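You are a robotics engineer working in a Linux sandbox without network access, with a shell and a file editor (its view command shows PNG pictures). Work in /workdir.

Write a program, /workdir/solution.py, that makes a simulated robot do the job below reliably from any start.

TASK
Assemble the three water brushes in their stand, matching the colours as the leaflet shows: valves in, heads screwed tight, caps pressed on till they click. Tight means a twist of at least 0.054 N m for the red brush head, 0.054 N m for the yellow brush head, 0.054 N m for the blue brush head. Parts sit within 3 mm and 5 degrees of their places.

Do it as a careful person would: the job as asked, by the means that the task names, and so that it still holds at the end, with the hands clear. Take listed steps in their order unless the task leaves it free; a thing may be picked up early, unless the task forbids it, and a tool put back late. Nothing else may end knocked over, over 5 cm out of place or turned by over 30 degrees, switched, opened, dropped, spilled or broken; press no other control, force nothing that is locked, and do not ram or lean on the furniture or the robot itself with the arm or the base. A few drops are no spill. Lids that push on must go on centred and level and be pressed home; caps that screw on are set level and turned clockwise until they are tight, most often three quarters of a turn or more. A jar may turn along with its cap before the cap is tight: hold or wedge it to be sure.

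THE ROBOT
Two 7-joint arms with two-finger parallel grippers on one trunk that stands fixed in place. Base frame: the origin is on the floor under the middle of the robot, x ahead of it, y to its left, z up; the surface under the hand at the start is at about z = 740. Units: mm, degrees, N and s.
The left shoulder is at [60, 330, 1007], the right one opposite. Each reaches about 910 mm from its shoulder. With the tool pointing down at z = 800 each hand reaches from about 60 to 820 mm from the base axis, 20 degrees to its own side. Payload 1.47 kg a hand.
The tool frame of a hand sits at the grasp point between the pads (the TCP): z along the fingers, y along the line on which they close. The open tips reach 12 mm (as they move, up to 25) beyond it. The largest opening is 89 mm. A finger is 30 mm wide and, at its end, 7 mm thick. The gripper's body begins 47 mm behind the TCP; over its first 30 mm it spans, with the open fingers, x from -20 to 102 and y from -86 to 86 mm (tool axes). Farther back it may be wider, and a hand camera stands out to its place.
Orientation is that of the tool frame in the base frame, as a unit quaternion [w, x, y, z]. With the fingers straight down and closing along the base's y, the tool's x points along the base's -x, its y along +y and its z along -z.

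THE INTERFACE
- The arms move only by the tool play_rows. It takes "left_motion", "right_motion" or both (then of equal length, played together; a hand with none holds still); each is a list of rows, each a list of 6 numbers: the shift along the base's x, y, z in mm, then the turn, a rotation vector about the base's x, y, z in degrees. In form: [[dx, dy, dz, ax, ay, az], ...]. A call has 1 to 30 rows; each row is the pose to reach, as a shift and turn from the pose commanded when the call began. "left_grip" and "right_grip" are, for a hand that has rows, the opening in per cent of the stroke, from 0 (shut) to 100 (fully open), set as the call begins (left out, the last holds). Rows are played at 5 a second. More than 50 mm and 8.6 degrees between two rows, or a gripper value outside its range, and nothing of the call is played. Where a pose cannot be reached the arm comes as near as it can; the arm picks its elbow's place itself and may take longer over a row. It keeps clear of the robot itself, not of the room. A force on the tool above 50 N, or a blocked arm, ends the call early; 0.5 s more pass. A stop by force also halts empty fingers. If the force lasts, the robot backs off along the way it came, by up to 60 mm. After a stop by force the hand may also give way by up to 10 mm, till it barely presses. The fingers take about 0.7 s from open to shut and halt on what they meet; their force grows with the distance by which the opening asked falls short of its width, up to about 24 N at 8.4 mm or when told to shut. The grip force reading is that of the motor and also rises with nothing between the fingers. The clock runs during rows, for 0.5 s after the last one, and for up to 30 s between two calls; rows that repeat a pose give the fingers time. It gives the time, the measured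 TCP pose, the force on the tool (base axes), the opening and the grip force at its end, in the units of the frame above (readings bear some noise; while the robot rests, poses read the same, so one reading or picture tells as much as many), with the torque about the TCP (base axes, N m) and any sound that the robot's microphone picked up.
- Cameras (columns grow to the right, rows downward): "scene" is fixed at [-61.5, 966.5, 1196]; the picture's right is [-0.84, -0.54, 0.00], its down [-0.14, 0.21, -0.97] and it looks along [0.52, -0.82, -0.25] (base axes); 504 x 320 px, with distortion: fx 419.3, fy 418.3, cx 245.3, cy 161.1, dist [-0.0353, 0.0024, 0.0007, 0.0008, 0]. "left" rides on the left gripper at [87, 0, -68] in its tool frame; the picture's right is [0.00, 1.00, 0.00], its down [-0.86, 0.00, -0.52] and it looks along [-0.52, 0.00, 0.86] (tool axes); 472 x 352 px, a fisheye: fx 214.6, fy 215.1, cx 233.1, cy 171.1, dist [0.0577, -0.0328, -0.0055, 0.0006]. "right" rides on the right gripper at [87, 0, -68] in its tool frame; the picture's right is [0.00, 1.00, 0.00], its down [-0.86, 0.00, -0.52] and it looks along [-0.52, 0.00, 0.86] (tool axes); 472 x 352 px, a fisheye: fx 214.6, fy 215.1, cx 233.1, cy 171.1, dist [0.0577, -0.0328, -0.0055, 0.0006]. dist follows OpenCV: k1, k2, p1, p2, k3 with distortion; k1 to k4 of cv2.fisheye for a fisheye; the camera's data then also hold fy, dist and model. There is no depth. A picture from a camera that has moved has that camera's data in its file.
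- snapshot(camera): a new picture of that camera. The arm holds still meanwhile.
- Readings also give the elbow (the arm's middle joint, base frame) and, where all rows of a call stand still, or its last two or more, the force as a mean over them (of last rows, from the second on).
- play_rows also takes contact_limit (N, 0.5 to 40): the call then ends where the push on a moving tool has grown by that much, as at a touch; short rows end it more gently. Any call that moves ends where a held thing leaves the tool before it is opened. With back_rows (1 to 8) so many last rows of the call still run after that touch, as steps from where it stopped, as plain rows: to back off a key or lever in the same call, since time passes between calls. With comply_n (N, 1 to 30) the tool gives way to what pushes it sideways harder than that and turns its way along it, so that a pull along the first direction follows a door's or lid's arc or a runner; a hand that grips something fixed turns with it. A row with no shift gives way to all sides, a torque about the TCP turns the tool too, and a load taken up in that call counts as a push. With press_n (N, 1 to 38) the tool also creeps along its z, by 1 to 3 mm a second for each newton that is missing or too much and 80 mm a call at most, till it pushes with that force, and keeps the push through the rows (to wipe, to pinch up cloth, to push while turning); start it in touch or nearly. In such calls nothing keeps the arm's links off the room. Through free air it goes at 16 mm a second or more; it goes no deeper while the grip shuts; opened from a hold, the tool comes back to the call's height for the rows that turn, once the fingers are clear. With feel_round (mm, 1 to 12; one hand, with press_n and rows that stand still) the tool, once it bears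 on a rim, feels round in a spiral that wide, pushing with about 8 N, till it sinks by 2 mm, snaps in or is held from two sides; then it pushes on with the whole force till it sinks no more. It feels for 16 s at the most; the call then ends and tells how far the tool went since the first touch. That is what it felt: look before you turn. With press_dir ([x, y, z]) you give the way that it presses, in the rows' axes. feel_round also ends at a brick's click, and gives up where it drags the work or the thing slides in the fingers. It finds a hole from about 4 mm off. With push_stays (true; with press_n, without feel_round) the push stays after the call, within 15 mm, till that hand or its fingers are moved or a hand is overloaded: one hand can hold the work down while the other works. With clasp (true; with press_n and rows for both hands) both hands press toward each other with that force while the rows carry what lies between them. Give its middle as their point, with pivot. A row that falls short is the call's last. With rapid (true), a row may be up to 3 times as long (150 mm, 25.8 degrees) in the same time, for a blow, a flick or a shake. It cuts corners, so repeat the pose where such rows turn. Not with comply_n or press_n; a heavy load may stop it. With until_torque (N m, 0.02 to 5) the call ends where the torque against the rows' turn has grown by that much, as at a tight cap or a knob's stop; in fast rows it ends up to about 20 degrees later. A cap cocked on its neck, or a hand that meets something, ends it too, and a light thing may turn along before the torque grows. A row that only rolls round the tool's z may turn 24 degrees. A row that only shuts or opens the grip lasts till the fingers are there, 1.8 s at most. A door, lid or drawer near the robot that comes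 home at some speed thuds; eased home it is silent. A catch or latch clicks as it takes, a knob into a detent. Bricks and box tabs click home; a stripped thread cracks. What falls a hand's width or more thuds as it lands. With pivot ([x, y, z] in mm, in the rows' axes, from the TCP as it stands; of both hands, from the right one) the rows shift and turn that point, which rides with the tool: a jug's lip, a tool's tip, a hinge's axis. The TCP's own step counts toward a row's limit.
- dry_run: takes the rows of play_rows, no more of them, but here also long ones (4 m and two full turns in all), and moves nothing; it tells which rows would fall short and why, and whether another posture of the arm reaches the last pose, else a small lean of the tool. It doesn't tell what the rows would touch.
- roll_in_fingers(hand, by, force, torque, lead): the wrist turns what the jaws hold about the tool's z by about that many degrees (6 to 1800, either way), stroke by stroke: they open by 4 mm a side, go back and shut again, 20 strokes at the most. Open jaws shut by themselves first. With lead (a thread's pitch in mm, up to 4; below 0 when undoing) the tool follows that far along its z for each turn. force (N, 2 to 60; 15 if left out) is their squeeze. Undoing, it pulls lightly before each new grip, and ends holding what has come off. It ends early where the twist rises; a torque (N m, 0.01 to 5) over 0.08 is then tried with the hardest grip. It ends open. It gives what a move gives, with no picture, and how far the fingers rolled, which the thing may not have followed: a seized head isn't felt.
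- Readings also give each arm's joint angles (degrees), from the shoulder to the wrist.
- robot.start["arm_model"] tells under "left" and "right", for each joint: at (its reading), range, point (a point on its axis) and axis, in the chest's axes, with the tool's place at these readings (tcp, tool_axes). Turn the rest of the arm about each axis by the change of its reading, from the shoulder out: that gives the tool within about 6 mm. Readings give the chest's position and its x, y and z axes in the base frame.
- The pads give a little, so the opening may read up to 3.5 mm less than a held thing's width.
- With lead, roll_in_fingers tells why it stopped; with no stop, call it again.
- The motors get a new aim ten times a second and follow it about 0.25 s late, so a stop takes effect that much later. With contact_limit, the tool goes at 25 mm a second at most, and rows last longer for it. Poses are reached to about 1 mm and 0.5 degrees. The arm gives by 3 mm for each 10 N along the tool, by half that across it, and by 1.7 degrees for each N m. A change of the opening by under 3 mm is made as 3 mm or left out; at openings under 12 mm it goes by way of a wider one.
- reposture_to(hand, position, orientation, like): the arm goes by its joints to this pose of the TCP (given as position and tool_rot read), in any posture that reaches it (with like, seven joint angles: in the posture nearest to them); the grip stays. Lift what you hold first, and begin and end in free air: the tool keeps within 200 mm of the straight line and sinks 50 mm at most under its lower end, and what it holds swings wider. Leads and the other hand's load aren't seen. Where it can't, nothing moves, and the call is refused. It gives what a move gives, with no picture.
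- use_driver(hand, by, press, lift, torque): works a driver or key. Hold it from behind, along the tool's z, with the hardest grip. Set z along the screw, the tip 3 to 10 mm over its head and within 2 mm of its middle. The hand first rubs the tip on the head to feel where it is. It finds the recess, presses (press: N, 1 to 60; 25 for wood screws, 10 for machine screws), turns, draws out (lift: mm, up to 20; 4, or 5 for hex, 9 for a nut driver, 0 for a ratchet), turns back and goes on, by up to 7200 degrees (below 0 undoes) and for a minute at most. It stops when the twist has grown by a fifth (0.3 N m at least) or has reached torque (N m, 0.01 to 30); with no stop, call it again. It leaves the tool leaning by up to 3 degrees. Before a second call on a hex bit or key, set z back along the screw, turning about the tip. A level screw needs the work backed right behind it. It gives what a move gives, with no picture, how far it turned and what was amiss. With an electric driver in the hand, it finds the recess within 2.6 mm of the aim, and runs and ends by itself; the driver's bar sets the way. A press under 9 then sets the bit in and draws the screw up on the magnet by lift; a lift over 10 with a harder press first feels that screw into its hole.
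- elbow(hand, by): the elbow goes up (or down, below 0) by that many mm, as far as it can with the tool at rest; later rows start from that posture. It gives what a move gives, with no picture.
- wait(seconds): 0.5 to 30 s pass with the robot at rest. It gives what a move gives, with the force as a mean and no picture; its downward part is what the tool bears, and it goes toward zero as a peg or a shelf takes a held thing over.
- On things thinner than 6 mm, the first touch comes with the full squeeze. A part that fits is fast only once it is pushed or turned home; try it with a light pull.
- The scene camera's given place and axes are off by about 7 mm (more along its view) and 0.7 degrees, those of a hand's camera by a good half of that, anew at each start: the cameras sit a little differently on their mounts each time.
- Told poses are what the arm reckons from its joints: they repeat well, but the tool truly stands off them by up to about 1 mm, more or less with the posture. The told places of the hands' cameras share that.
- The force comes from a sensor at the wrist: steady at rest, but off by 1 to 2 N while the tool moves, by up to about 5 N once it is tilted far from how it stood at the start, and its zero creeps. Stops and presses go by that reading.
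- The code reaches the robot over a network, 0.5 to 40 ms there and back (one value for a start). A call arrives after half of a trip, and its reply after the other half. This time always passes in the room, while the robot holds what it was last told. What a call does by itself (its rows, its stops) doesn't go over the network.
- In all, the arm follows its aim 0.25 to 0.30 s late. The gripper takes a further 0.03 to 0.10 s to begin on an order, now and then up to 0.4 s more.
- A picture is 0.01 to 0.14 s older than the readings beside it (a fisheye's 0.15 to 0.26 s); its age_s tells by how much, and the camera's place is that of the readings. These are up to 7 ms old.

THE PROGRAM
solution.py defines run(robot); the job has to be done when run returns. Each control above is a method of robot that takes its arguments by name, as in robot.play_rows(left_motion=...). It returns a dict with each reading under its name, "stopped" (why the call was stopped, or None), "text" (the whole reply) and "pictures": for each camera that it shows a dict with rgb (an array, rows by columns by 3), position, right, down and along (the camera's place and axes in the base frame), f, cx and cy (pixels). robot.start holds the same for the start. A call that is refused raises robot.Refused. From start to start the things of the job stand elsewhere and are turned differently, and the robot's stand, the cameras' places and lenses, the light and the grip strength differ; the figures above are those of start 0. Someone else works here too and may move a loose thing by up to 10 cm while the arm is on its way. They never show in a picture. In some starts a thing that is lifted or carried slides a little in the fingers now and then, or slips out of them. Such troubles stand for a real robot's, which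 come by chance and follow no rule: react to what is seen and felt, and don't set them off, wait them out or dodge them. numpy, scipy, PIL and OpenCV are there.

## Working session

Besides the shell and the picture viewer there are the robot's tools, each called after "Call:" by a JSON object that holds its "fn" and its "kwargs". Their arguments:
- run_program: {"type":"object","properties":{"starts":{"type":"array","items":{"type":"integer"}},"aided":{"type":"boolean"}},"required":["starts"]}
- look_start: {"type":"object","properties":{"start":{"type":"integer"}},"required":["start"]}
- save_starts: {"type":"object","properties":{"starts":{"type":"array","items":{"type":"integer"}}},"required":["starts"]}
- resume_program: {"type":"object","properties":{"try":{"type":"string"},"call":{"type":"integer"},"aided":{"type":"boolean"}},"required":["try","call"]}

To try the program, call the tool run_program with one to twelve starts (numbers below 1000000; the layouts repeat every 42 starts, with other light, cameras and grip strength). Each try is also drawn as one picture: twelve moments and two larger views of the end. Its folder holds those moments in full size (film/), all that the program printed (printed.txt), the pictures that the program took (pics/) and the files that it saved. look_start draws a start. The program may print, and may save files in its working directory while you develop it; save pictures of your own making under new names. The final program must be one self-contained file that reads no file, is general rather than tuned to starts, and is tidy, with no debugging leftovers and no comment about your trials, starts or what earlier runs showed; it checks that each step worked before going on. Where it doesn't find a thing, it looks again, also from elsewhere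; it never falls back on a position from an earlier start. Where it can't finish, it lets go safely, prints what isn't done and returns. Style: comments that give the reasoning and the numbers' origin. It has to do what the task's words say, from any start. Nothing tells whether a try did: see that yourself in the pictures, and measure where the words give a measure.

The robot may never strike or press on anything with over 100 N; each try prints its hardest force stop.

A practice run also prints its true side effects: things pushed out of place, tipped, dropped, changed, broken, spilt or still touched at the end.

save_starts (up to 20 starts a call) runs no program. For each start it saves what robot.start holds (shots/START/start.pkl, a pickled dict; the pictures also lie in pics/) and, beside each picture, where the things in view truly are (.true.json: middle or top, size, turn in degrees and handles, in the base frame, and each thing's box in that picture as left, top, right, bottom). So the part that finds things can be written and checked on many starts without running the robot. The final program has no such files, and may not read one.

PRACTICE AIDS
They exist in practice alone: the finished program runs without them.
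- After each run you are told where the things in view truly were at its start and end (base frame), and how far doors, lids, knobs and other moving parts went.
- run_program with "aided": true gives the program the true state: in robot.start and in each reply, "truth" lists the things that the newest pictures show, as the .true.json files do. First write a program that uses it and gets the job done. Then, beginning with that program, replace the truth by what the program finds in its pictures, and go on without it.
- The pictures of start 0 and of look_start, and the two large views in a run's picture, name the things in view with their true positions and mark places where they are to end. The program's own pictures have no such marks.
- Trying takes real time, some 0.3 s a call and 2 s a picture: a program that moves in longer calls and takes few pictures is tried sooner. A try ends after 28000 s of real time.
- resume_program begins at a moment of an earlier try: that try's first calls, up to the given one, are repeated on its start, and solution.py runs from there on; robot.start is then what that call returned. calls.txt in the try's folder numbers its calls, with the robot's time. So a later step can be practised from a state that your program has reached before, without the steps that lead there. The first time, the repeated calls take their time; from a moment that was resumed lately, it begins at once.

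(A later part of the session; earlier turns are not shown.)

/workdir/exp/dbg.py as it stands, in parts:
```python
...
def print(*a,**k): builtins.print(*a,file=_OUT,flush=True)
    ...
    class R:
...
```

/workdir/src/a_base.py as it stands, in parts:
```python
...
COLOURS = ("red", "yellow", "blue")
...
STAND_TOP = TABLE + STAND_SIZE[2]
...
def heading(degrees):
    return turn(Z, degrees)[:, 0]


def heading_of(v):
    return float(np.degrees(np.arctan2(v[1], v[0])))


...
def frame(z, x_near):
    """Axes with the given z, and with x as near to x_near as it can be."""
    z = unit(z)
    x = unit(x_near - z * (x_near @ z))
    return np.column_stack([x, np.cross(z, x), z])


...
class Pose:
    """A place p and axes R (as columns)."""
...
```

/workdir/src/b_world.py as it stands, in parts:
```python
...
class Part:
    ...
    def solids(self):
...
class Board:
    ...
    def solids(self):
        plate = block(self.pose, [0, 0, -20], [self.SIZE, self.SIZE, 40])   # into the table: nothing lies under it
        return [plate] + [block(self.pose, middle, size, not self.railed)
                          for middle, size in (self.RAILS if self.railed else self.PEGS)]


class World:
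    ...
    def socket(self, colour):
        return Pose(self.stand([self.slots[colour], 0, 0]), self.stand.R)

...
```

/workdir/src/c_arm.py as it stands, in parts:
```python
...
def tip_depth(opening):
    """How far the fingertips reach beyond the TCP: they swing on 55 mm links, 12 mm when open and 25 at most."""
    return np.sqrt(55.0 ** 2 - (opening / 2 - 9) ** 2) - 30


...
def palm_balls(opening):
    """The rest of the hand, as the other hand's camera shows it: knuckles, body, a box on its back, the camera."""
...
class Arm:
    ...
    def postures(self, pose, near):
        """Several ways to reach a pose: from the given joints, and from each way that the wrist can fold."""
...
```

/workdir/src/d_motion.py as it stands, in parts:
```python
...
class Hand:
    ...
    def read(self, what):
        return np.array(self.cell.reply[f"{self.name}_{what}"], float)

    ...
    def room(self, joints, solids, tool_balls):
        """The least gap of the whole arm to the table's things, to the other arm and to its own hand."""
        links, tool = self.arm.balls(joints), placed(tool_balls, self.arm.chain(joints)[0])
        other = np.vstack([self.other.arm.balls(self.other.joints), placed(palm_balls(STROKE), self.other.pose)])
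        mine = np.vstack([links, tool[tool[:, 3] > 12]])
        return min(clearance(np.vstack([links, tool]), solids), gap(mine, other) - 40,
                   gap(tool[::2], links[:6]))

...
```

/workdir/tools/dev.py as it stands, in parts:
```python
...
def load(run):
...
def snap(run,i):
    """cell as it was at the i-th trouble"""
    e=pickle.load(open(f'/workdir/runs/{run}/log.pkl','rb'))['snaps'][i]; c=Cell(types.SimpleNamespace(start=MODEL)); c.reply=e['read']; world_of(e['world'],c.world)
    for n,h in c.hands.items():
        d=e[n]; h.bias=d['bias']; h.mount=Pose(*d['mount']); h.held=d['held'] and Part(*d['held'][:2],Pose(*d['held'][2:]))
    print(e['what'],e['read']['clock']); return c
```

```bash
cd /workdir; cat src/k_pick.py src/l_put.py src/m_fasten.py src/n_job.py
```

```text
# ---------------------------------------------------------------- picking a part up

class Gone(Trouble):
    """The part isn't where it was thought to be."""


def eyes_round(world, part, headings, elevations, distance=135.0):
    """Camera places round a part; those with no other thing in the line of sight come first."""
    eyes = [part.middle + distance * (heading(yaw) * np.cos(up) + Z * np.sin(up)) for up in np.radians(elevations) for yaw in headings]
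    marks = part.pose(np.outer([0, SHOWN[part.kind][-1][1]], Z)) + 3 * Z
    others = near(world.solids(skip=[part]), part.middle, distance)
    return sorted(eyes, key=lambda eye: any(solid.blocks(marks, eye).any() for solid in others))


def stubby(part):
    """Such a part has no length to show from straight above."""
    return part.kind == "valve" or abs(part.pose.axis[2]) > 0.7


def examine(hand, part):
    """Looks at a part from above and then from the side, along it if it lies: that shows which way round it is.
    Puts it and its neighbours right in the world."""
    world, kind = hand.cell.world, part.kind
    hand.other.park()
    hand.grip(0)
    headings = heading_of(hand.arm.points[0] - part.middle) + np.array([180, 90, -90, 0])
    views = [hand.look(part.middle, eyes_round(world, part, headings, [60] if stubby(part) else [85, 70]))]
    score, middle, axis = search(world, kind, part.colour, part.middle, views, 12)
    if score > 0.4:
        part.pose = lay(kind, middle, axis)
    if stubby(part):
        headings = heading_of(views[0].pose.p - part.middle) + np.array([90, -90, 135, -135])
    else:
        headings = heading_of(part.pose.axis) + np.array([0, 180, 25, -25, 155, 205])
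    views.append(hand.look(part.middle, eyes_round(world, part, headings, [48, 62])))
    score, middle, axis = search(world, kind, part.colour, part.middle, views, 6 if score > 0.4 else 12)
    seen, support = identify(kind, part.colour, middle, axis, views, world.fixtures())
    if score < 0.4 or support < (0.5 if kind == "valve" else 0.4):   # black on light shows better than clear plastic
        world.mistaken.append(part.middle)
        raise Gone(f"the {part} isn't where it seemed to be")
    part.pose = seen.pose
    for other in world.loose:
        if other is not part and near(other.solids(), part.middle, 35 + LENGTH[kind] / 2):
            seen, support = identify(other.kind, other.colour, other.middle, other.pose.axis, views, world.fixtures())
            if support > 0.5:
                other.pose = seen.pose


def holding(hand):
    """Empty fingers shut all the way."""
    return hand.held is not None and hand.opening > 3


def holding_square(hand):
    """The pads give a little, and a round part that sits at their very edge reads narrower still."""
    return -3.5 < hand.opening - WIDTH[hand.held.kind] < 2.5


def check_hold(hand):
    if not holding(hand):
        name, hand.held = hand.held, None
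        raise Gone(f"the {name} isn't between the fingers")


def come_down(hand, part, tool, joints):
    """Hovers, makes sure that the part is still there, and lowers the fingers to a pose by it, feeling for obstacles."""
    hand.go(joints, tool + HOVER * Z)
    view = hand.picture()
    if fit(part.pieces(), part.pose, [view], [1, 1, 1, 1, 1, 0], MIDDLE[part.kind] * Z, 3.0, hand.cell.world.fixtures())[1] < 0.3 \
            and shows(view, part.vertices(), []).mean() > 0.5:
        raise Gone(f"the {part} has moved")
    high = tool + Z * (LENGTH[part.kind] * abs(part.pose.axis[2]) + 18)
    touched = hand.glide(high, contact_limit=4) or hand.glide(tool, step=2.0, contact_limit=3)
    if touched and hand.pose.p[2] > tool.p[2] + 1.5:
        hand.glide(tool + HOVER * Z)
        raise Trouble(f"the fingers met something on their way down to the {part}")
    if touched:   # moving them while they touch a board would drag it along
        hand.glide(hand.aim + Z * 1.2)


def shove(hand, part):
    """Pushes a part to where there is more room round it. Tells if this hand could."""
    hand.other.park()
    plan = plan_shove(hand, part)
    if plan:
        joints, first, way = plan
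        hand.grip(0)
        come_down(hand, part, first, joints)
        hand.glide(hand.aim + SHOVE * way, step=2.0, contact_limit=4)
        part.pose += (hand.pose.p - first.p) * [1, 1, 0]
        hand.glide(hand.aim - 4 * way)
        hand.glide(hand.aim + HOVER * Z)
    return plan is not None


def pick(hand, part, grasp, joints):
    """Grips a part and lifts it."""
    world = hand.cell.world
    hand.grip(grasp.opening)
    come_down(hand, part, grasp.tool, joints)
    hand.grip(0)
    world.loose.remove(part)
    hand.held = part.at(grasp.held.pose + (hand.pose.local(part.middle) - grasp.held.middle) * [1, 0, 1])
    hand.glide(hand.aim + 15 * Z, step=5.0)
    hand.glide(grasp.tool + (HOVER + 15) * Z)
    check_hold(hand)


def lay_down(hand):
    """Sets the held part down by feel on a free patch of the table: lying, unless the hand would be too level for
    that. Returns the part as it lies there."""
    world, held = hand.cell.world, hand.held
    solids, fingers = world.solids(), held.pose.R[2]
    spots = grid(range(380, 701, 40), range(-400, 401, 40), [TABLE])
    room = np.min([solid.distance(spots) for solid in solids], axis=0)
    spots = spots[np.argsort(np.linalg.norm(spots - [420, 180 * hand.side, TABLE], axis=1) - 8 * np.minimum(room, 90))]
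    for spot, yaw in itertools.product(spots[:8], (180, 135, 225, 90, 270, 0)):
        if abs(fingers[2]) < 0.85:
            pose = lay(held.kind, spot + Z * LYING_HEIGHT[held.kind], heading(yaw))
        else:
            pose = Pose(spot + Z * LENGTH[held.kind] * (fingers[2] > 0), frame(-Z * np.sign(fingers[2]), heading(yaw)))
        tool = pose @ held.pose.inverse()
        found = postures_along(hand, [tool + HOVER * Z, tool + 5 * Z], hand.opening + 9, solids)
        if found:
            hand.go(found[1], tool + HOVER * Z)
            if not hand.glide(tool + 15 * Z, contact_limit=3):
                hand.glide(tool - 6 * Z, step=1.5, contact_limit=2)
            check_hold(hand)
            hand.grip(hand.opening + 9)
            hand.held = None
            world.loose.append(held.at(pose))
            hand.glide(hand.aim + 20 * Z, step=5.0)
            hand.glide(tool + (HOVER + 15) * Z)
            return world.loose[-1]
    raise Trouble(f"there is no room to lay the {held} down")


# ---------------------------------------------------------------- putting a part in

class StandMoved(Trouble):
    """The stand isn't where it was thought to be."""


def brush_pieces(world, colour):
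    """What shows of a brush as far as it is built, in its barrel's axes."""
    kinds, base = world.built[colour], world.seat("barrel", colour).inverse()
    pieces = Part("barrel", colour, None).pieces()["head" in kinds:]   # a head covers the neck
    if kinds[-1] == "barrel":
        return pieces + [(ring(BORE_RADIUS, LENGTH["barrel"]), "dark")]
    lift = REST["head"] if kinds[-1] == "head" and ("head", colour) not in world.fast else 0
    for kind, shown in {"valve": [("valve", slice(1, 3))], "head": [("head", slice(3))], "cap": [("head", slice(1)), ("cap", slice(1))]}[kinds[-1]]:
        part = Part(kind, colour, base @ world.seat(kind, colour) + Z * lift)
        pieces += [(part.pose(vertices), material) for vertices, material in part.pieces()[shown]]
    return pieces


def sight_brush(world, colour, views):
    """The pose of a barrel in its socket, where it can lean by 2 degrees. The stand may have crept a little; if
    neither it nor the brush shows where it should, it was moved."""
    stand, stand_support = fit(stand_marks(world), world.stand, views, [3, 3, 0, 0, 0, 2], reach=8, solids=world.brush_solids())
    if stand_support > 0.6:
        world.stand = stand
    barrel = world.seat("barrel", colour)
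    if world.built[colour]:
        leaning = [barrel.nudged([0, 0, 0, x, y, 0]) for x, y in grid((0, -1.5, 1.5), (0, -1.5, 1.5))]
        seen, support = best_fit(brush_pieces(world, colour), leaning, views, [0.7, 0.7, 0.5, 1.5, 1.5, 1], SOCKET_DEPTH / 2 * Z,
                                 4.0, world.fixtures() + world.brush_solids(but=colour))
        if support > 0.4:
            return seen
    if stand_support > 0.6:
        return barrel
    raise StandMoved("the stand isn't where it was")


def sight_held(held, view):
    """The part as it sits in the fingers now. It can slide between the pads and swing about their line, no more."""
    pivot = held.pose.local(tip_depth(view.opening) * Z)[2] * Z
    pose, _ = fit(held.pieces(), view.tool @ held.pose, [view], [0.1, 1, 1, 2, 0.1, 0], pivot, 4.0)
    return held.at(view.tool.inverse() @ pose)


def feel_in(hand, home, kind):
    """Lowers the part by feel. Where it stands on a rim, it is lifted and tried again a little to the side.
    Tells if it went in."""
    depth = ENTRY[kind] - REST[kind]
    height = depth + 3
    for radius, yaw in [(0, 0)] + [(1.4, yaw) for yaw in (0, 180, 90, 270)] + [(2.4, yaw) for yaw in (45, 225, 135, 315)]:
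        place = home + radius * (home.R @ hand.held.pose.R @ heading(90 + yaw))
        hand.glide(place + Z * height, contact_limit=4)
        if not hand.glide(place - 5 * Z, step=1.4, contact_limit=3):
            return False
        if 1.5 < hand.pose.p[2] - home.p[2] < depth - 4 and holding(hand):   # it is past the rim, and only rubs
            hand.glide(place - 2 * Z, step=1.4, contact_limit=6)
        short = hand.pose.p[2] - home.p[2]
        if short < 0.55 * depth or not holding(hand):
            return True
        height = short + 4
        hand.glide(hand.aim + 4 * Z)
    return False


def take_aim(hand, colour, yaw, aside, views):
    """Takes one more picture, and gives the poses for putting the held part in as the pictures now have it."""
    world, kind = hand.cell.world, hand.held.kind
    views.append(hand.picture())
    barrel = sight_brush(world, colour, views)
    seat = world.seat(kind, colour).nudged([0, 0, 0, 0, 0, yaw])
    seat.p[:2] = barrel(Z * (seat.p[2] + ENTRY[kind] / 2 - barrel.p[2]))[:2]
    return approach(hand.held, seat, aside)


def put(hand, colour):
    """Carries the held part to its place in that colour's socket, sets it in and lets go."""
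    world, kind, views = hand.cell.world, hand.held.kind, []
    found = plan_put(hand, hand.held, colour)
    if found is None:
        raise Trouble(f"the {hand.name} hand can't put the {hand.held} in as it holds it")
    joints, yaw, aside = found
    hand.go(joints, approach(hand.held, world.seat(kind, colour).nudged([0, 0, 0, 0, 0, yaw]), aside)[0])
    check_hold(hand)
    _, risen, over, _ = take_aim(hand, colour, yaw, aside, views)
    if (hand.glide(risen, contact_limit=5) or hand.glide(over, contact_limit=5)) and holding(hand):
        hand.glide(risen + 20 * Z)
        raise StandMoved(f"the {hand.held} met something on its way over the stand")
    _, _, over, home = take_aim(hand, colour, yaw, aside, views)
    # A part that slips out here may well drop in; pressing or screwing it will tell.
    if holding(hand) and not feel_in(hand, home, kind) and holding(hand):
        hand.glide(over + 10 * Z)
        raise Trouble(f"the {hand.held} doesn't go in")
    hand.grip(WIDTH[kind] + 12)
    hand.held = None
    world.built[colour].append(kind)
    hand.glide(hand.aim + (-25 * home.axis * [1, 1, 0] + 12 * Z), step=10.0)
    hand.glide(over + (-45 * home.axis + 25 * Z))


# ---------------------------------------------------------------- making a part fast

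ABOVE = STAND_TOP + 205   # the fingertips are then 40 mm over a finished brush
SWEEP = 110.0   # a stroke of screwing runs this far to either side of a middle pose
TWIST = 0.13    # N m: tight is 0.054; the reading has 0.01 of noise, and the thread's own drag is as much


def upright_over(hand, colour, low, opening, sweep=0.0):
    """Brings a hand, the given one if it can, upright over a brush and takes a look at that. Returns the hand, and
    the pose that has its tips at the height low, where it has room to roll by the sweep both ways."""
    world = hand.cell.world
    solids, balls = world.solids(skip_brush=colour), np.vstack([finger_balls(opening), palm_balls(opening)])
    at = np.array([*world.socket(colour).p[:2], low + tip_depth(opening)])
    for hand in (hand, hand.other):
        hand.other.park()
        options = []
        for yaw in range(-120, 121, 15):
            pose = Pose(at, frame(-Z, heading(heading_of(at - hand.arm.points[0]) + yaw)))
            room = min(clearance(placed(balls, pose.nudged([0, 0, 0, 0, 0, by])), solids) for by in np.arange(-sweep, sweep + 1, 10))
            if room >= 2:
                options.append((abs(yaw) - 5 * min(room, 15) + hand.cell.whim(60), pose))
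        for _, pose in sorted(options, key=lambda option: option[0]):
            high = Pose([*at[:2], ABOVE], pose.R)
            found = postures_along(hand, [high, pose], opening, solids)
            if found and abs(found[1][6]) + sweep < 140:
                hand.grip(opening)
                hand.go(found[1], high)
                sight_brush(world, colour, [hand.picture()])
                return hand, Pose([*world.socket(colour).p[:2], at[2]], pose.R)
    raise Trouble(f"no hand can get over the {colour} brush")


def press(hand, kind, colour):
    """Feels with the shut fingertips that a part is there at its height, and pushes it home: a cap till it clicks."""
    cell, world = hand.cell, hand.cell.world
    hand, home = upright_over(hand, colour, world.seat(kind, colour).p[2] + LENGTH[kind], 0)
    try:
        if not (hand.glide(home + 12 * Z, contact_limit=3) or hand.glide(home - 5 * Z, step=1.4, contact_limit=2)):
            world.built[colour].pop()
            raise Gone(f"there is no {kind} in the {colour} brush")
        for force in (14, 22, 30) if kind == "cap" else (6,):
            hand.glide(home - 15 * Z, step=1.0, contact_limit=force)
            if cell.clicks:
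                break
        if hand.pose.p[2] > home.p[2] + 3 or kind == "cap" and not cell.clicks:
            raise Trouble(f"the {kind} of the {colour} brush doesn't go home")
    finally:
        hand.glide(home + Z * (ABOVE - home.p[2]))


def screw(hand, colour):
    """Turns a head down in strokes, some three turns in all, till the twist stays high with the wrist at rest."""
    world, opening = hand.cell.world, WIDTH["head"] + 12
    hand, middle = upright_over(hand, colour, world.seat("head", colour).p[2] + 10, opening, SWEEP)
    try:
        if hand.glide(middle, contact_limit=3):
            raise Trouble(f"the fingers don't get round the {colour} head")
        for _ in range(10):
            hand.spin(middle, -SWEEP)
            hand.grip(0)
            if hand.opening < WIDTH["head"] - 3.5:
                world.built[colour].pop()
                raise Gone(f"there is no head on the {colour} brush")
            at_rest = hand.read("torque")[2]
            # The thread's start jolts the wrist too. Only on its seat does the twist keep growing, by 0.012 N m a degree.
            if hand.spin(middle, SWEEP - 10, 12.0, until_torque=0.05):
                stop = -turn_between(middle.R, hand.pose.R)[2]
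                for more in range(3, 31, 3):
                    hand.spin(middle, stop + more)
                    if hand.read("torque")[2] - at_rest >= TWIST:
                        return
            hand.grip(opening)
        raise Trouble(f"the {colour} head doesn't get tight")
    finally:
        hand.grip(opening)
        hand.glide(hand.aim + Z * (ABOVE - hand.aim.p[2]))


# ---------------------------------------------------------------- the job

PATIENCE = 10   # setbacks in a row before a kind of part is given up


def take(cell, part, colours, least):
    """Picks a part up with a grasp of at least that merit which suits one of the colours' places (None: any grasp).
    Returns (hand, colour), or None if there is no such grasp."""
    for hand, colour in itertools.product(cell.nearest_first(part.middle), colours):
        if any(grasp.merit >= least for grasp in grasps(cell.world, part, colour is not None)):
            hand.other.park()
            plan = plan_pick(hand, part, colour)
            if plan and plan[0].merit >= least:
                pick(hand, part, *plan)
                return hand, colour
    return None


def make_room(cell, part):
    """Carries off the neighbour that is most in the way of the fingers, or else pushes the part itself clear."""
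    world = cell.world
    for other in sorted(world.loose, key=lambda other: np.linalg.norm(other.middle - part.middle)):
        if other is not part and rooms(part.vertices(), np.zeros((1, 3)), other.solids(), table=False)[0] < 20 and grasps(world, other, False):
            examine(cell.nearest_first(other.middle)[0], other)
            taken = take(cell, other, [None], 0.2)
            if taken:
                lay_down(taken[0])
                return
    if not any(shove(hand, part) for hand in cell.nearest_first(part.middle)):
        raise Trouble(f"the fingers can't get at the {part}")


def fetch(cell, part, colours):
    """Takes a part so that it can be put in, and returns (hand, colour). Where it lies too awkwardly for that, it is
    laid somewhere better first."""
    for moved in range(4):
        examine(cell.nearest_first(part.middle)[0], part)
        taken = take(cell, part, colours, 0.5) or not moved and take(cell, part, [None], 0.7) \
            or take(cell, part, colours, 0.2) or take(cell, part, [None], 0.2)
        if not taken:
            make_room(cell, part)
        elif taken[1] and holding_square(taken[0]):
            return taken
        else:
            part = lay_down(taken[0])
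    raise Trouble(f"the fingers find no hold on the {part}")


def bring(cell, kind, colours):
    """Puts the handiest part of a kind into one of the colours' brushes. Returns (hand, colour)."""
    world = cell.world
    parts = [part for part in world.loose if part.kind == kind and part.colour in (None, *colours)]
    if not parts:
        raise Gone(f"no {kind} is in sight")
    part = max(parts, key=lambda part: max([grasp.merit for grasp in grasps(world, part)] + [-1]) + cell.whim(3))
    hand, colour = fetch(cell, part, [part.colour] if part.colour else colours)
    for last in (False, False, True):
        try:
            put(hand, colour)
            return hand, colour
        except Trouble as trouble:
            if last or not holding(hand):
                raise
            print(trouble)
            cell.setbacks += 1
            if isinstance(trouble, StandMoved):
                seek_stand(hand)


def recover(cell, trouble):
    """Frees the hands, and looks the table over if anything isn't where it was thought to be."""
    lost = isinstance(trouble, (Gone, StandMoved))
    for hand in cell.hands.values():
        if holding(hand):
            lay_down(hand)
        elif hand.held:
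            hand.held, lost = None, True
    if lost or cell.setbacks % 3 == 0:
        take_stock(cell)


def fit_all(cell, kind):
    """One step of the leaflet: that kind of part for every brush that is ready for it."""
    world, trouble = cell.world, None
    cell.setbacks = 0
    while cell.setbacks < PATIENCE:
        ready = [colour for colour in COLOURS if sum((other, colour) in world.fast for other in KINDS) == KINDS.index(kind)]
        if not ready:
            return
        try:
            if trouble:
                recover(cell, trouble)
            colour = next((colour for colour in ready if kind in world.built[colour]), None)
            if colour:
                hand = cell.nearest_first(world.socket(colour).p)[0]
            else:
                cell.clicks = 0
                hand, colour = bring(cell, kind, ready)
            if kind == "head":
                screw(hand, colour)
            else:
                press(hand, kind, colour)
            world.fast.add((kind, colour))
            cell.setbacks, trouble = 0, None
        except (Trouble, cell.robot.Refused) as error:
            print(error)
            cell.setbacks, trouble = cell.setbacks + 1, error


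def withdraw(cell):
    for hand in cell.hands.values():
        try:
            if holding(hand):
                lay_down(hand)
            hand.park()
        except Trouble as trouble:
            print(trouble)


def run(robot):
    cell = Cell(robot)
    try:
        explore(cell)
        for kind in KINDS:
            fit_all(cell, kind)
    except Trouble as trouble:
        print(trouble)
    withdraw(cell)
    undone = [f"{colour} {kind}" for kind in KINDS for colour in COLOURS if (kind, colour) not in cell.world.fast]
    print("Not done: " + ", ".join(undone) if undone else "All three brushes are assembled.")
```

```bash
cd /workdir; cat exp/dbg.py; cat tools/tr.py tools/t.sh tools/dev.py; for s in 6 9 12; do echo "== $s"; python tools/tr.py 021_start$s -e | cut -c1-220 | tail -40; done
```

```text
# ---- dev hooks
import pickle, time, os, traceback
np.set_printoptions(precision=2,suppress=True,linewidth=200)
import builtins
_OUT=open('trace.txt','w')
def print(*a,**k): builtins.print(*a,file=_OUT,flush=True)
LOG=[]; TAG=['survey']; T={}; LAST=[None]; CELL=[None]
START=int(os.getcwd().split('start')[-1]) if 'start' in os.getcwd() else -1
def dump_world(w):
    P=lambda p:None if p is None else (p.p,p.R)
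    return dict(stand=P(w.stand),slots=dict(w.slots),leaflet=P(w.leaflet),boards=[(b.pose.p,b.pose.R,b.railed) for b in w.boards],loose=[(p.kind,p.colour,p.pose.p,p.pose.R) for p in w.loose],clutter=[(s.pose.p,s.half) for s in w.clutter],built={k:list(v) for k,v in w.built.items()},fast=set(w.fast))
_V=View.__init__
def _init(s,pic,hand):
    import sys
    _V(s,pic,hand); h=hand.held; f=sys._getframe(1); names=[]
    while f: names.append(f.f_code.co_name); f=f.f_back
    tag='calib' if 'circle_stand' in names else 'survey' if 'survey' in names else [n for n in names if n not in('picture','look','wrapped','<listcomp>','take_aim','come_down')][0]
    LOG.append(dict(tag=tag,cam=hand.name,pic=pic,read={k:v for k,v in hand.cell.reply.items() if k not in('pictures','truth','text')},truth=LAST[0],
        held=h and (h.kind,h.colour,h.pose.p,h.pose.R),mount=(hand.mount.p,hand.mount.R),bias=hand.bias,white=hand.white,world=dump_world(hand.cell.world)))
    print(f'  pic {len(LOG)-1} {tag} t={hand.cell.reply["clock"]}')
View.__init__=_init
_C=Cell.__init__
def _cinit(s,robot):
    class R:
        def __getattr__(s,k):
            f=getattr(robot,k)
            if not callable(f) or k=='Refused': return f
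            def g(**a):
                r=f(**a)
                x=' | '.join(l for l in r.get('text','').split('\n') if l and not l.startswith(('left_','right_','chest','clock','stops so')) and 'joints allow' not in l)
                if x and k!='snapshot' and 'truth' not in x and 'changed by as much' not in x and 'torque grew' not in x or 'heard' in x: print('     >',k,r.get('clock'),x.replace('the force on the tool changed by as much as was asked; the commanded pose now lies on the row\'s line, as far along as the tool got','touch')[:300])
                return r
            return g
        def snapshot(s,**k):
            r=robot.snapshot(**k); LAST[0]=r.get('truth')
            for t in r.get('truth',[]):
                if 'centre' in t: T[t['name'],tuple(t['centre'])]=t
            return r
    _C(s,R()); CELL[0]=s
Cell.__init__=_cinit
def truth(*keys):
    r=CELL[0].robot.snapshot(camera='scene')
    for t in r.get('truth',[]):
        if all(k in t['name'] for k in keys): print('    truth',{k:v for k,v in t.items() if k not in('box','size')})
def describe(g):
    t=g.held.pose.inverse(); tip=t([0,0,tip_depth(WIDTH[g.held.kind])]); a=g.held.pose.axis
    return f"pitch {angle(a,-Z):.0f} side {np.sign(a[0]+1e-6):.0f} tip {tip[1:]} open {g.opening} merit {g.merit:.2f} tilt {angle(g.tool.axis,-Z):.0f}"
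SNAPS=[]; HOPS=[]
def save(): pickle.dump(dict(log=LOG,truth=list(T.values()),snaps=SNAPS,hops=HOPS),open('log.pkl','wb'))
def _tinit(s,what):
    Exception.__init__(s,what); c=CELL[0]
    e=dict(what=what,read={k:v for k,v in c.reply.items() if k not in('pictures','truth','text')},world=dump_world(c.world),truth=LAST[0])
    for n,h in c.hands.items(): e[n]=dict(bias=h.bias,mount=(h.mount.p,h.mount.R),held=h.held and (h.held.kind,h.held.colour,h.held.pose.p,h.held.pose.R),goal=getattr(h,'goal',None))
    SNAPS.append(e); print(f'  snap {len(SNAPS)-1} t={c.reply["clock"]}',what)
Trouble.__init__=_tinit
_R=Hand.route
def _route(s,goal,solids):
    s.goal=goal; return _R(s,goal,solids)
Hand.route=_route
_H=Hand.hop
def _hop(s,goal,pose=None,depth=0):
    a=s.joints; t=s.cell.reply['clock']
    try: _H(s,goal,pose,depth)
    finally:
        HOPS.append((s.name,t,s.cell.reply['clock'],a,goal,s.joints,depth))
        if np.abs(s.joints-goal).max()>20: print('     > hop off',a.round(),goal.round(),s.joints.round())
Hand.hop=_hop


def _wrap(name,after=None,before=None):
    f=globals()[name]
    def wrapped(*a,**k):
        if before: before(*a,**k)
        r=f(*a,**k)
        if after: after(r,*a,**k)
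        return r
    globals()[name]=wrapped
def _caller(n=3):
    import sys
    f=sys._getframe(n); return f.f_code.co_name
def _clock(): return CELL[0].reply['clock']
def _near_truth(p):
    ts=[t for t in (LAST[0] or []) if 'centre' in t and p.kind in t['name'] and (p.colour or '') in t['name']]
    if not ts: return ''
    L={'red':58,'yellow':60,'blue':63}[p.colour] if p.kind=='head' else LENGTH[p.kind]; m=p.pose(L/2*Z)
    t=min(ts,key=lambda t:np.linalg.norm(m-t['centre'])); return f"err {(m-t['centre']).round(1)} tilt {angle(p.pose.axis,Z):.0f}/{t['tilt']}"
_fit=fit
def fit(*a,**k):
    r=_fit(*a,**k); c=_caller(2)
    if c in('sight_brush','come_down'): print(f'     {c} fit {r[1]:.2f}',r[0].p.round(1))
    return r
_wrap('best_fit',lambda r,*a,**k:_caller()=='sight_brush' and print(f'     brush {r[1]:.2f}',r[0](102*Z).round(1)))
def _sh(r,held,view):
    s=_fit(r.pieces(),view.tool@r.pose,[view],np.zeros(6),reach=1.5)[1]
    print(f'     held {s:.2f}',held.pose.local(r.middle).round(1)-MIDDLE[r.kind]*Z,f'{angle(held.pose.axis,r.pose.axis):.1f}',_near_truth(r.at(view.tool@r.pose)))
_wrap('sight_held',_sh)
_wrap('examine',lambda r,h,p:print('   examined',p,p.middle.round(1),p.pose.axis,_near_truth(p)),lambda h,p:print(f'EXAMINE {p} {h.name} t={_clock()}',p.middle.round()))
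_wrap('pick',lambda r,h,*a:print('   picked w',h.opening),lambda h,p,g,j:print(f'PICK {p} {h.name} t={_clock()}',describe(g)))
_wrap('plan_shove',lambda r,h,p:print(f'SHOVE {p} {h.name} t={_clock()}',r and (r[1].p,r[1].axis,r[1].R[:,1],r[2])))
_wrap('put',None,lambda h,c:print(f'PUT {h.held} {c} t={_clock()}'))
_wrap('feel_in',lambda r,h,home,k:print('   in',r),lambda h,home,k:print('   home',home.p.round(1)))
_wrap('lay_down',None,lambda h:print(f'LAY {h.held} t={_clock()}'))
_wrap('press',None,lambda h,k,c:print(f'PRESS {k} {c} t={_clock()}'))
_wrap('screw',None,lambda h,c:print(f'SCREW {c} t={_clock()}'))
_wrap('upright_over',lambda r,h,c,*a:print('   over',r[0].name,r[1].p.round(1),[(t['name'].split()[-1],t['centre'],t['tilt']) for t in LAST[0] or [] if 'centre' in t and np.linalg.norm(np.array(t['centre'][:2])-r[1].p[:2])<20 and t['centre'][2]>790]))
_wrap('take_stock',lambda r,c,*a:print('STOCK',_clock(),'stand',c.world.stand.p.round(),'boards',len(c.world.boards),'clutter',len(c.world.clutter),[f'{p} {p.middle.round()}' for p in c.world.loose]))
_wrap('calibrate',lambda r,h,*a:print('   calib',h.name,r,h.mount.p,h.bias))
_G=Hand.glide
def _glide(s,pose,*a,**k):
    r=_G(s,pose,*a,**k)
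    if r: print(f'     touch {_caller(2)} lim {k.get("contact_limit")} at',s.pose.p.round(1),'short',(s.pose.p-pose.p).round(1),'F',s.read('wrist_force'),'w',s.opening)
    return r
Hand.glide=_glide
_S=Hand.spin
def _spin(s,m,to,*a,**k):
    r=_S(s,m,to,*a,**k)
    if to!=-SWEEP: _OUT.write(f' [{to:.0f}{"!" if r else ""} {s.read("torque")[2]:.2f}]')
    return r
Hand.spin=_spin
_run=run
def run(robot):
    t0=time.time(); c0=time.process_time()
    try: _run(robot)
    except Exception: print(traceback.format_exc()); builtins.print(traceback.format_exc()[-200:])
    finally:
        save(); w=CELL[0].world; print('END',_clock(),'real',round(time.time()-t0),'cpu',round(time.process_time()-c0))
        builtins.print(len(w.fast),'fast; clock',_clock(),'real',round(time.time()-t0),'cpu',round(time.process_time()-c0))
#!/usr/bin/env python
# tr.py run [from_clock to_clock] : condensed trace ; with -e only troubles
import sys,re
args=[a for a in sys.argv[1:] if a[0]!='-']; L=open(f'/workdir/runs/{args[0]}/trace.txt').read().split('\n')
lo,hi=(float(args[1]),float(args[2])) if len(args)>2 else (0,1e9); t=0; out=[]
for l in L:
    m=re.search(r't=([\d.]+)',l) or re.search(r'STOCK ([\d.]+)',l)
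    if m: t=float(m.group(1))
    if not lo<=t<=hi: continue
    if '-e' in sys.argv:
        x=re.sub(r'^( \[[^\]]*\])+','',l)
        if x and (x[0].islower() or x.startswith(('LAY','END','Trace','Not')) or x.startswith('     > ') and 'heard: snap' not in x or 'False' in x and 'calib' in x): out.append(f'{t:.0f} '+x[:170].strip())
        elif x.startswith('STOCK') and t>130: out.append(f'{t:.0f} STOCK')
    else:
        l=re.sub(r'\s+',' ',l).strip(); l=re.sub(r'pic (\d+) \w+ t=[\d.]+',r'#\1',l).replace('[ ','[').replace('. ',' ').replace('.]',']')
        out.append(('\n' if l[:3].isupper() and l[0].isalpha() else '| ')+l[:420])
print(('\n' if '-e' in sys.argv else ' ').join(out))
#!/bin/sh
# t.sh run from to : short trace
/workdir/tools/tr.py "$@" | sed -E 's/sight_brush fit ([0-9.]+) \[[^]]*\]/st \1/g; s/ w [0-9.]+//g; s/touch (feel_in|press) //g; s/\| stopped in[^|]*//; s/pick fit ([0-9.]+) \[[^]]*\]/pf \1/' | cut -c1-${W:-620}
# offline harness: loads src/*.py and rebuilds Views from logged pictures
import glob,pickle,sys,time,types
for f in sorted(glob.glob('/workdir/src/*.py')): exec(compile(open(f).read(),f,'exec'))
np.set_printoptions(precision=2,suppress=True,linewidth=200)
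MODEL=pickle.load(open('/workdir/shots/0/start.pkl','rb'))
def load(run):
    d=pickle.load(open(f'/workdir/runs/{run}/log.pkl','rb')); log=d['log'] if isinstance(d,dict) else d
    cell=Cell(types.SimpleNamespace(start=MODEL)); views=[]
    for e in log:
        cell.reply=e['read']; v=View(e['pic'],cell.hands[e['cam']]); v.tag=e['tag']; v.cam=e['cam']; v.read=e['read']; views.append(v)
    for h in cell.hands.values():
        vs=[v for v in views if v.hand is h and v.tag=='survey'] or [v for v in views if v.hand is h]
        if vs:
            px=np.concatenate([v.rgb[20:200:4,100:380:4].reshape(-1,3) for v in vs]).astype(float); px=px[(px.max(1)<250)&(px.max(1)>70)]
            h.white=3*np.median(px/px.sum(1,keepdims=True),0)
    return cell,views,(d.get('truth') if isinstance(d,dict) else None)
def sheet(ims,cols,out='/workdir/v/a.png',scale=1):
    ims=[np.ascontiguousarray(np.clip(i,0,255).astype(np.uint8)) for i in ims]; ims=[np.dstack([i]*3) if i.ndim==2 else i for i in ims]
    h=max(i.shape[0] for i in ims); w=max(i.shape[1] for i in ims); M=np.zeros(((len(ims)+cols-1)//cols*h,cols*w,3),np.uint8)
    for k,i in enumerate(ims): M[k//cols*h:k//cols*h+i.shape[0],k%cols*w:k%cols*w+i.shape[1]]=i
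    if scale!=1: M=cv2.resize(M,None,fx=scale,fy=scale,interpolation=cv2.INTER_AREA if scale<1 else cv2.INTER_CUBIC)
    cv2.imwrite(out,M[...,::-1])
def false(v):
    m=lambda n:v.map(n)[...,None]
    a=m('red')*[255,0,0]+m('yellow')*[255,255,0]+m('blue')*[0,80,255]+m('wood')*[70,40,0]+m('dark')*[255,255,255]
    return np.clip(a,0,255)*(0.5+0.5*m('free'))+(1-m('free'))*[0,60,0]
def overlay(v,things,centre,size,px=300,edge=True):
    ray=unit(centre-v.pose.p); R=frame(ray,v.pose.R[:,0]); g=(np.arange(px)+.5)/px*size-size/2
    P=centre+g[None,:,None]*R[:,0]+g[:,None,None]*R[:,1]; uv=v.project(P).astype(np.float32)
    im=cv2.remap(v.map('rgb'),uv,None,cv2.INTER_CUBIC); im=np.ascontiguousarray(np.clip(im*min(2,200/np.percentile(im,98)),0,255).astype(np.uint8))
    for t in things:
        pieces,pose=(t.pieces(),t.pose) if hasattr(t,'pose') else t
        pts=pose(outline(pieces,pose,v)[0]); d=(pts-v.pose.p)@R; q=d[:,:2]/d[:,2:]*np.linalg.norm(centre-v.pose.p); q=(q/size+.5)*px-.5
        for a in q: cv2.circle(im,tuple((a*16).round().astype(int).tolist()),12,(0,255,0),-1,cv2.LINE_AA,4)
    return im
def label(im,t):
    im=np.ascontiguousarray(np.clip(im,0,255).astype(np.uint8)); cv2.putText(im,t,(3,12),0,0.42,(255,0,255),1); return im
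def tfind(T,name): return [t for t in T if name in t['name'] and 'centre' in t]
def prepare(run,boards=True):
    c,V,T=load(run); w=c.world; sv=[v for v in V if v.tag=='survey']
    for h in c.hands.values():
        own=[v for v in sv if v.hand is h][:3]; h.white=table_colour(own); assert find_stand(w,own)
        h.ok=calibrate(h,own,[v for v in V if v.hand is h and v.tag=='calib'][:4])
    if boards: w.boards=find_boards(sv); w.leaflet=find_leaflet(sv)
    return c,V,T
def ortho(v,pose,w,h,res,step=10):
    gx,gy=np.arange(-w/2,w/2,res)+res/2,np.arange(-h/2,h/2,res)+res/2
    P=pose(np.dstack([*np.meshgrid(gx,-gy),np.zeros((len(gy),len(gx)))])); im=cv2.remap(v.map('rgb'),v.project(P).astype(np.float32),None,cv2.INTER_CUBIC)
    im=np.ascontiguousarray(np.clip(im*min(2.5,215/np.percentile(im,97)),0,255).astype(np.uint8))
    if step:
        for x in np.arange(-(w//2//step)*step,w/2,step):
            for y in np.arange(-(h//2//step)*step,h/2,step): cv2.circle(im,(int((x+w/2)/res),int((y+h/2)/res)),2 if x%50==0 and y%50==0 else 1,(0,255,0) if x and y else (255,0,255),-1)
    return im
ALL=[(k,c) for k in('barrel','head','cap') for c in COLOURS]+[('valve',None)]*3
def compare(p,T):
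    ts=[t for t in T if 'centre' in t and p.kind in t['name'] and (p.colour or '') in t['name']]
    if not ts: return 'no truth'
    L={'red':58,'yellow':60,'blue':63}[p.colour] if p.kind=='head' else LENGTH[p.kind]; m=p.pose(L/2*Z)
    t=min(ts,key=lambda t:np.linalg.norm(m-t['centre'])); tilt=angle(p.pose.axis,Z); dy=(heading_of(p.pose.axis)-t['yaw']-90+90)%180-90
    return f"err {m-t['centre']} tilt {tilt:.0f}/{t['tilt']} dyaw {dy if 10<t['tilt']<170 else 0:.1f}"
def world_of(d,w=None):
    w=w or World(); P=lambda p:None if p is None else Pose(*p)
    w.stand=P(d['stand']); w.slots=d['slots']; w.leaflet=P(d['leaflet']); w.boards=[Board(Pose(p,R),r) for p,R,r in d['boards']]
    w.loose=[Part(k,cc,Pose(p,R)) for k,cc,p,R in d['loose']]; w.clutter=[Solid(Pose(p,np.eye(3)),h) for p,h in d['clutter']]
    if 'built' in d: w.built={k:list(v) for k,v in d['built'].items()}; w.fast=set(d['fast']) if 'fast' in d else {('head',c) for c in d['tight']}
    return w
_logs={}
def logof(run):
    if run not in _logs: _logs.clear(); _logs[run]=pickle.load(open(f'/workdir/runs/{run}/log.pkl','rb'))['log']
    return _logs[run]
def at(run,i):
    """(cell, hand, view) as they were at picture i"""
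    e=logof(run)[i] if isinstance(run,str) else run; c=Cell(types.SimpleNamespace(start=MODEL)); c.reply=e['read']; world_of(e['world'],c.world); h=c.hands[e['cam']]
    h.mount=Pose(*e['mount']); h.bias=e['bias']; h.white=e['white']; h.held=e['held'] and Part(*e['held'][:2],Pose(*e['held'][2:]))
    v=View(e['pic'],h); v.truth=e['truth']; v.tag=e['tag']; return c,h,v
def setq(c,h,q):
    t=h.arm.chain(q)[0]; r=dict(c.reply); n=h.name
    r[n+'_joint angles']=list(q); r[n+'_position']=list(t.p); x,y,z,w=Rotation.from_matrix(t.R).as_quat(); r[n+'_tool_rot']=[w,x,y,z]; c.reply=r
def describe(g):
    t=g.held.pose.inverse(); tip=t([0,0,tip_depth(WIDTH[g.held.kind])]); a=g.held.pose.axis
    return f"pitch {angle(a,-Z):.0f} side {np.sign(a[0]+1e-6):.0f} tip {tip[1:]} open {g.opening} merit {g.merit:.2f} tilt {angle(g.tool.axis,-Z):.0f}"
def snap(run,i):
    """cell as it was at the i-th trouble"""
    e=pickle.load(open(f'/workdir/runs/{run}/log.pkl','rb'))['snaps'][i]; c=Cell(types.SimpleNamespace(start=MODEL)); c.reply=e['read']; world_of(e['world'],c.world)
    for n,h in c.hands.items():
        d=e[n]; h.bias=d['bias']; h.mount=Pose(*d['mount']); h.held=d['held'] and Part(*d['held'][:2],Pose(*d['held'][2:]))
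    print(e['what'],e['read']['clock']); return c
== 6
212 no hand can get over the red brush
212 no hand can get over the red brush
212 no hand can get over the red brush
286 STOCK
306 no hand can get over the red brush
306 no hand can get over the red brush
306 no hand can get over the red brush
384 STOCK
407 no hand can get over the red brush
407 no hand can get over the red brush
407 no hand can get over the red brush
485 STOCK
507 no hand can get over the red brush
728 the right hand finds no place to look from
732 the right hand finds no place to look from
736 the right hand finds no place to look from
809 STOCK
849 the fingers can't get at the blue cap
881 the right hand finds no place to look from
885 the right hand finds no place to look from
958 STOCK
998 the fingers can't get at the blue cap
1056 the fingers can't get at the blue cap
1086 the right hand finds no place to look from
1157 STOCK
1200 the fingers can't get at the blue cap
1200 Not done: red barrel, yellow barrel, red valve, yellow valve, red head, yellow head, red cap, yellow cap, blue cap
1200 END 1200.0 real 2339 cpu 509
== 9
149 no hand can get over the red brush
149 no hand can get over the red brush
149 no hand can get over the red brush
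221 STOCK
247 no hand can get over the red brush
247 no hand can get over the red brush
247 no hand can get over the red brush
319 STOCK
345 no hand can get over the red brush
345 no hand can get over the red brush
345 no hand can get over the red brush
420 STOCK
444 no hand can get over the red brush
444 Not done: red barrel, yellow barrel, blue barrel, red valve, yellow valve, blue valve, red head, yellow head, blue head, red cap, yellow cap, blue cap
444 END 443.9 real 853 cpu 140
== 12
225 the yellow barrel doesn't go in
266 the yellow barrel doesn't go in
304 the yellow barrel doesn't go in
304 LAY yellow barrel t=304.2
391 STOCK
490 the yellow barrel doesn't go in
527 the yellow barrel doesn't go in
565 the yellow barrel doesn't go in
565 LAY yellow barrel t=564.6
650 STOCK
885 the valve isn't where it seemed to be
911 STOCK
934 the valve isn't where it seemed to be
998 STOCK
1124 LAY valve t=1124.0
1165 > hop off [ -9.  -3.  25. 148.  36.  49. -58.] [-40.  -0.  52. 149.  73.  60.  41.] [-20.  -0.  32. 149.  73.  60.  42.]
1366 the fingers can't get at the blue head
1387 the fingers can't get at the yellow head
1405 the fingers can't get at the yellow head
1470 STOCK
1498 the fingers can't get at the yellow head
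1549 the fingers can't get at the blue head
1564 the fingers can't get at the yellow head
1628 STOCK
1653 the fingers can't get at the yellow head
1668 the fingers can't get at the yellow head
1686 the fingers can't get at the yellow head
1751 STOCK
1777 the fingers can't get at the yellow head
1841 Not done: yellow head, blue head, yellow cap, blue cap
1841 END 1854.2 real 3144 cpu 323
```

```bash
cd /workdir; export OMP_NUM_THREADS=1; cat > exp/u1.py <<'E'
exec(open('tools/dev.py').read())
for run in ('021_start6','021_start9'):
    c=snap(run,0); w=c.world
    print(w.stand.p, heading_of(w.stand.R[:,0]), w.slots, w.leaflet.p, w.built)
    for col in COLOURS:
        s=w.socket(col).p
        print(col,s,[round(np.linalg.norm((s-h.arm.points[0])[:2])) for h in c.hands.values()])
    colour='red'
    for h in c.hands.values():
        for top in (850,870,891):
          for ab in (STAND_TOP+205,STAND_TOP+165,top+25+30):
            at=np.array([*w.socket(colour).p[:2],top+tip_depth(0)])
            pose=Pose(at,frame(-Z,heading(heading_of(at-h.arm.points[0]))))
            print(h.name,top,ab,[ (j.round(), round(h.room(j,w.solids(skip_brush=colour),palm_balls(0)))) for j in h.arm.postures(Pose([*at[:2],ab],pose.R),h.joints)][:1])
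E
python exp/u1.py; python - <<'E'
import json,glob,numpy as np
for s in range(42):
    try: T=json.load(open(glob.glob(f'/workdir/shots/{s}/pics/*scene.true.json')[0]))
    except Exception as e: print(s,e); continue
    if s==0: print(T[:3] if isinstance(T,list) else T.keys())
E
```

```text
the right hand can't reach its place 60.3
[677.79  38.69 776.  ] 19.654026552812176 {'red': 56.0, 'yellow': 0.0, 'blue': -56.0} [851.51  14.58 739.96] {'red': [], 'yellow': [], 'blue': []}
red [730.52  57.52 776.  ] [724, 775]
yellow [677.79  38.69 776.  ] [683, 720]
blue [625.05  19.85 776.  ] [645, 665]
left 850 981.0 []
left 850 941.0 []
left 850 905 []
left 870 981.0 []
left 870 941.0 []
left 870 925 []
left 891 981.0 []
left 891 941.0 []
left 891 946 []
right 850 981.0 []
right 850 941.0 []
right 850 905 []
right 870 981.0 []
right 870 941.0 []
right 870 925 []
right 891 981.0 []
right 891 941.0 []
right 891 946 []
no hand can get over the red brush 149.4
[647.    -5.88 776.  ] -2.076685829465712 {'red': 56.0, 'yellow': 0.0, 'blue': -56.0} [828.12  49.32 743.09] {'red': ['barrel'], 'yellow': [], 'blue': []}
red [702.96  -7.91 776.  ] [726, 719]
yellow [647.    -5.88 776.  ] [676, 671]
blue [591.03  -3.85 776.  ] [627, 623]
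left 850 981.0 []
left 850 941.0 []
left 850 905 []
left 870 981.0 []
left 870 941.0 []
left 870 925 []
left 891 981.0 []
left 891 941.0 []
left 891 946 []
right 850 981.0 []
right 850 941.0 []
right 850 905 []
right 870 981.0 []
right 870 941.0 []
right 870 925 []
right 891 981.0 []
right 891 941.0 []
right 891 946 []
dict_keys(['time_s', 'things'])
```

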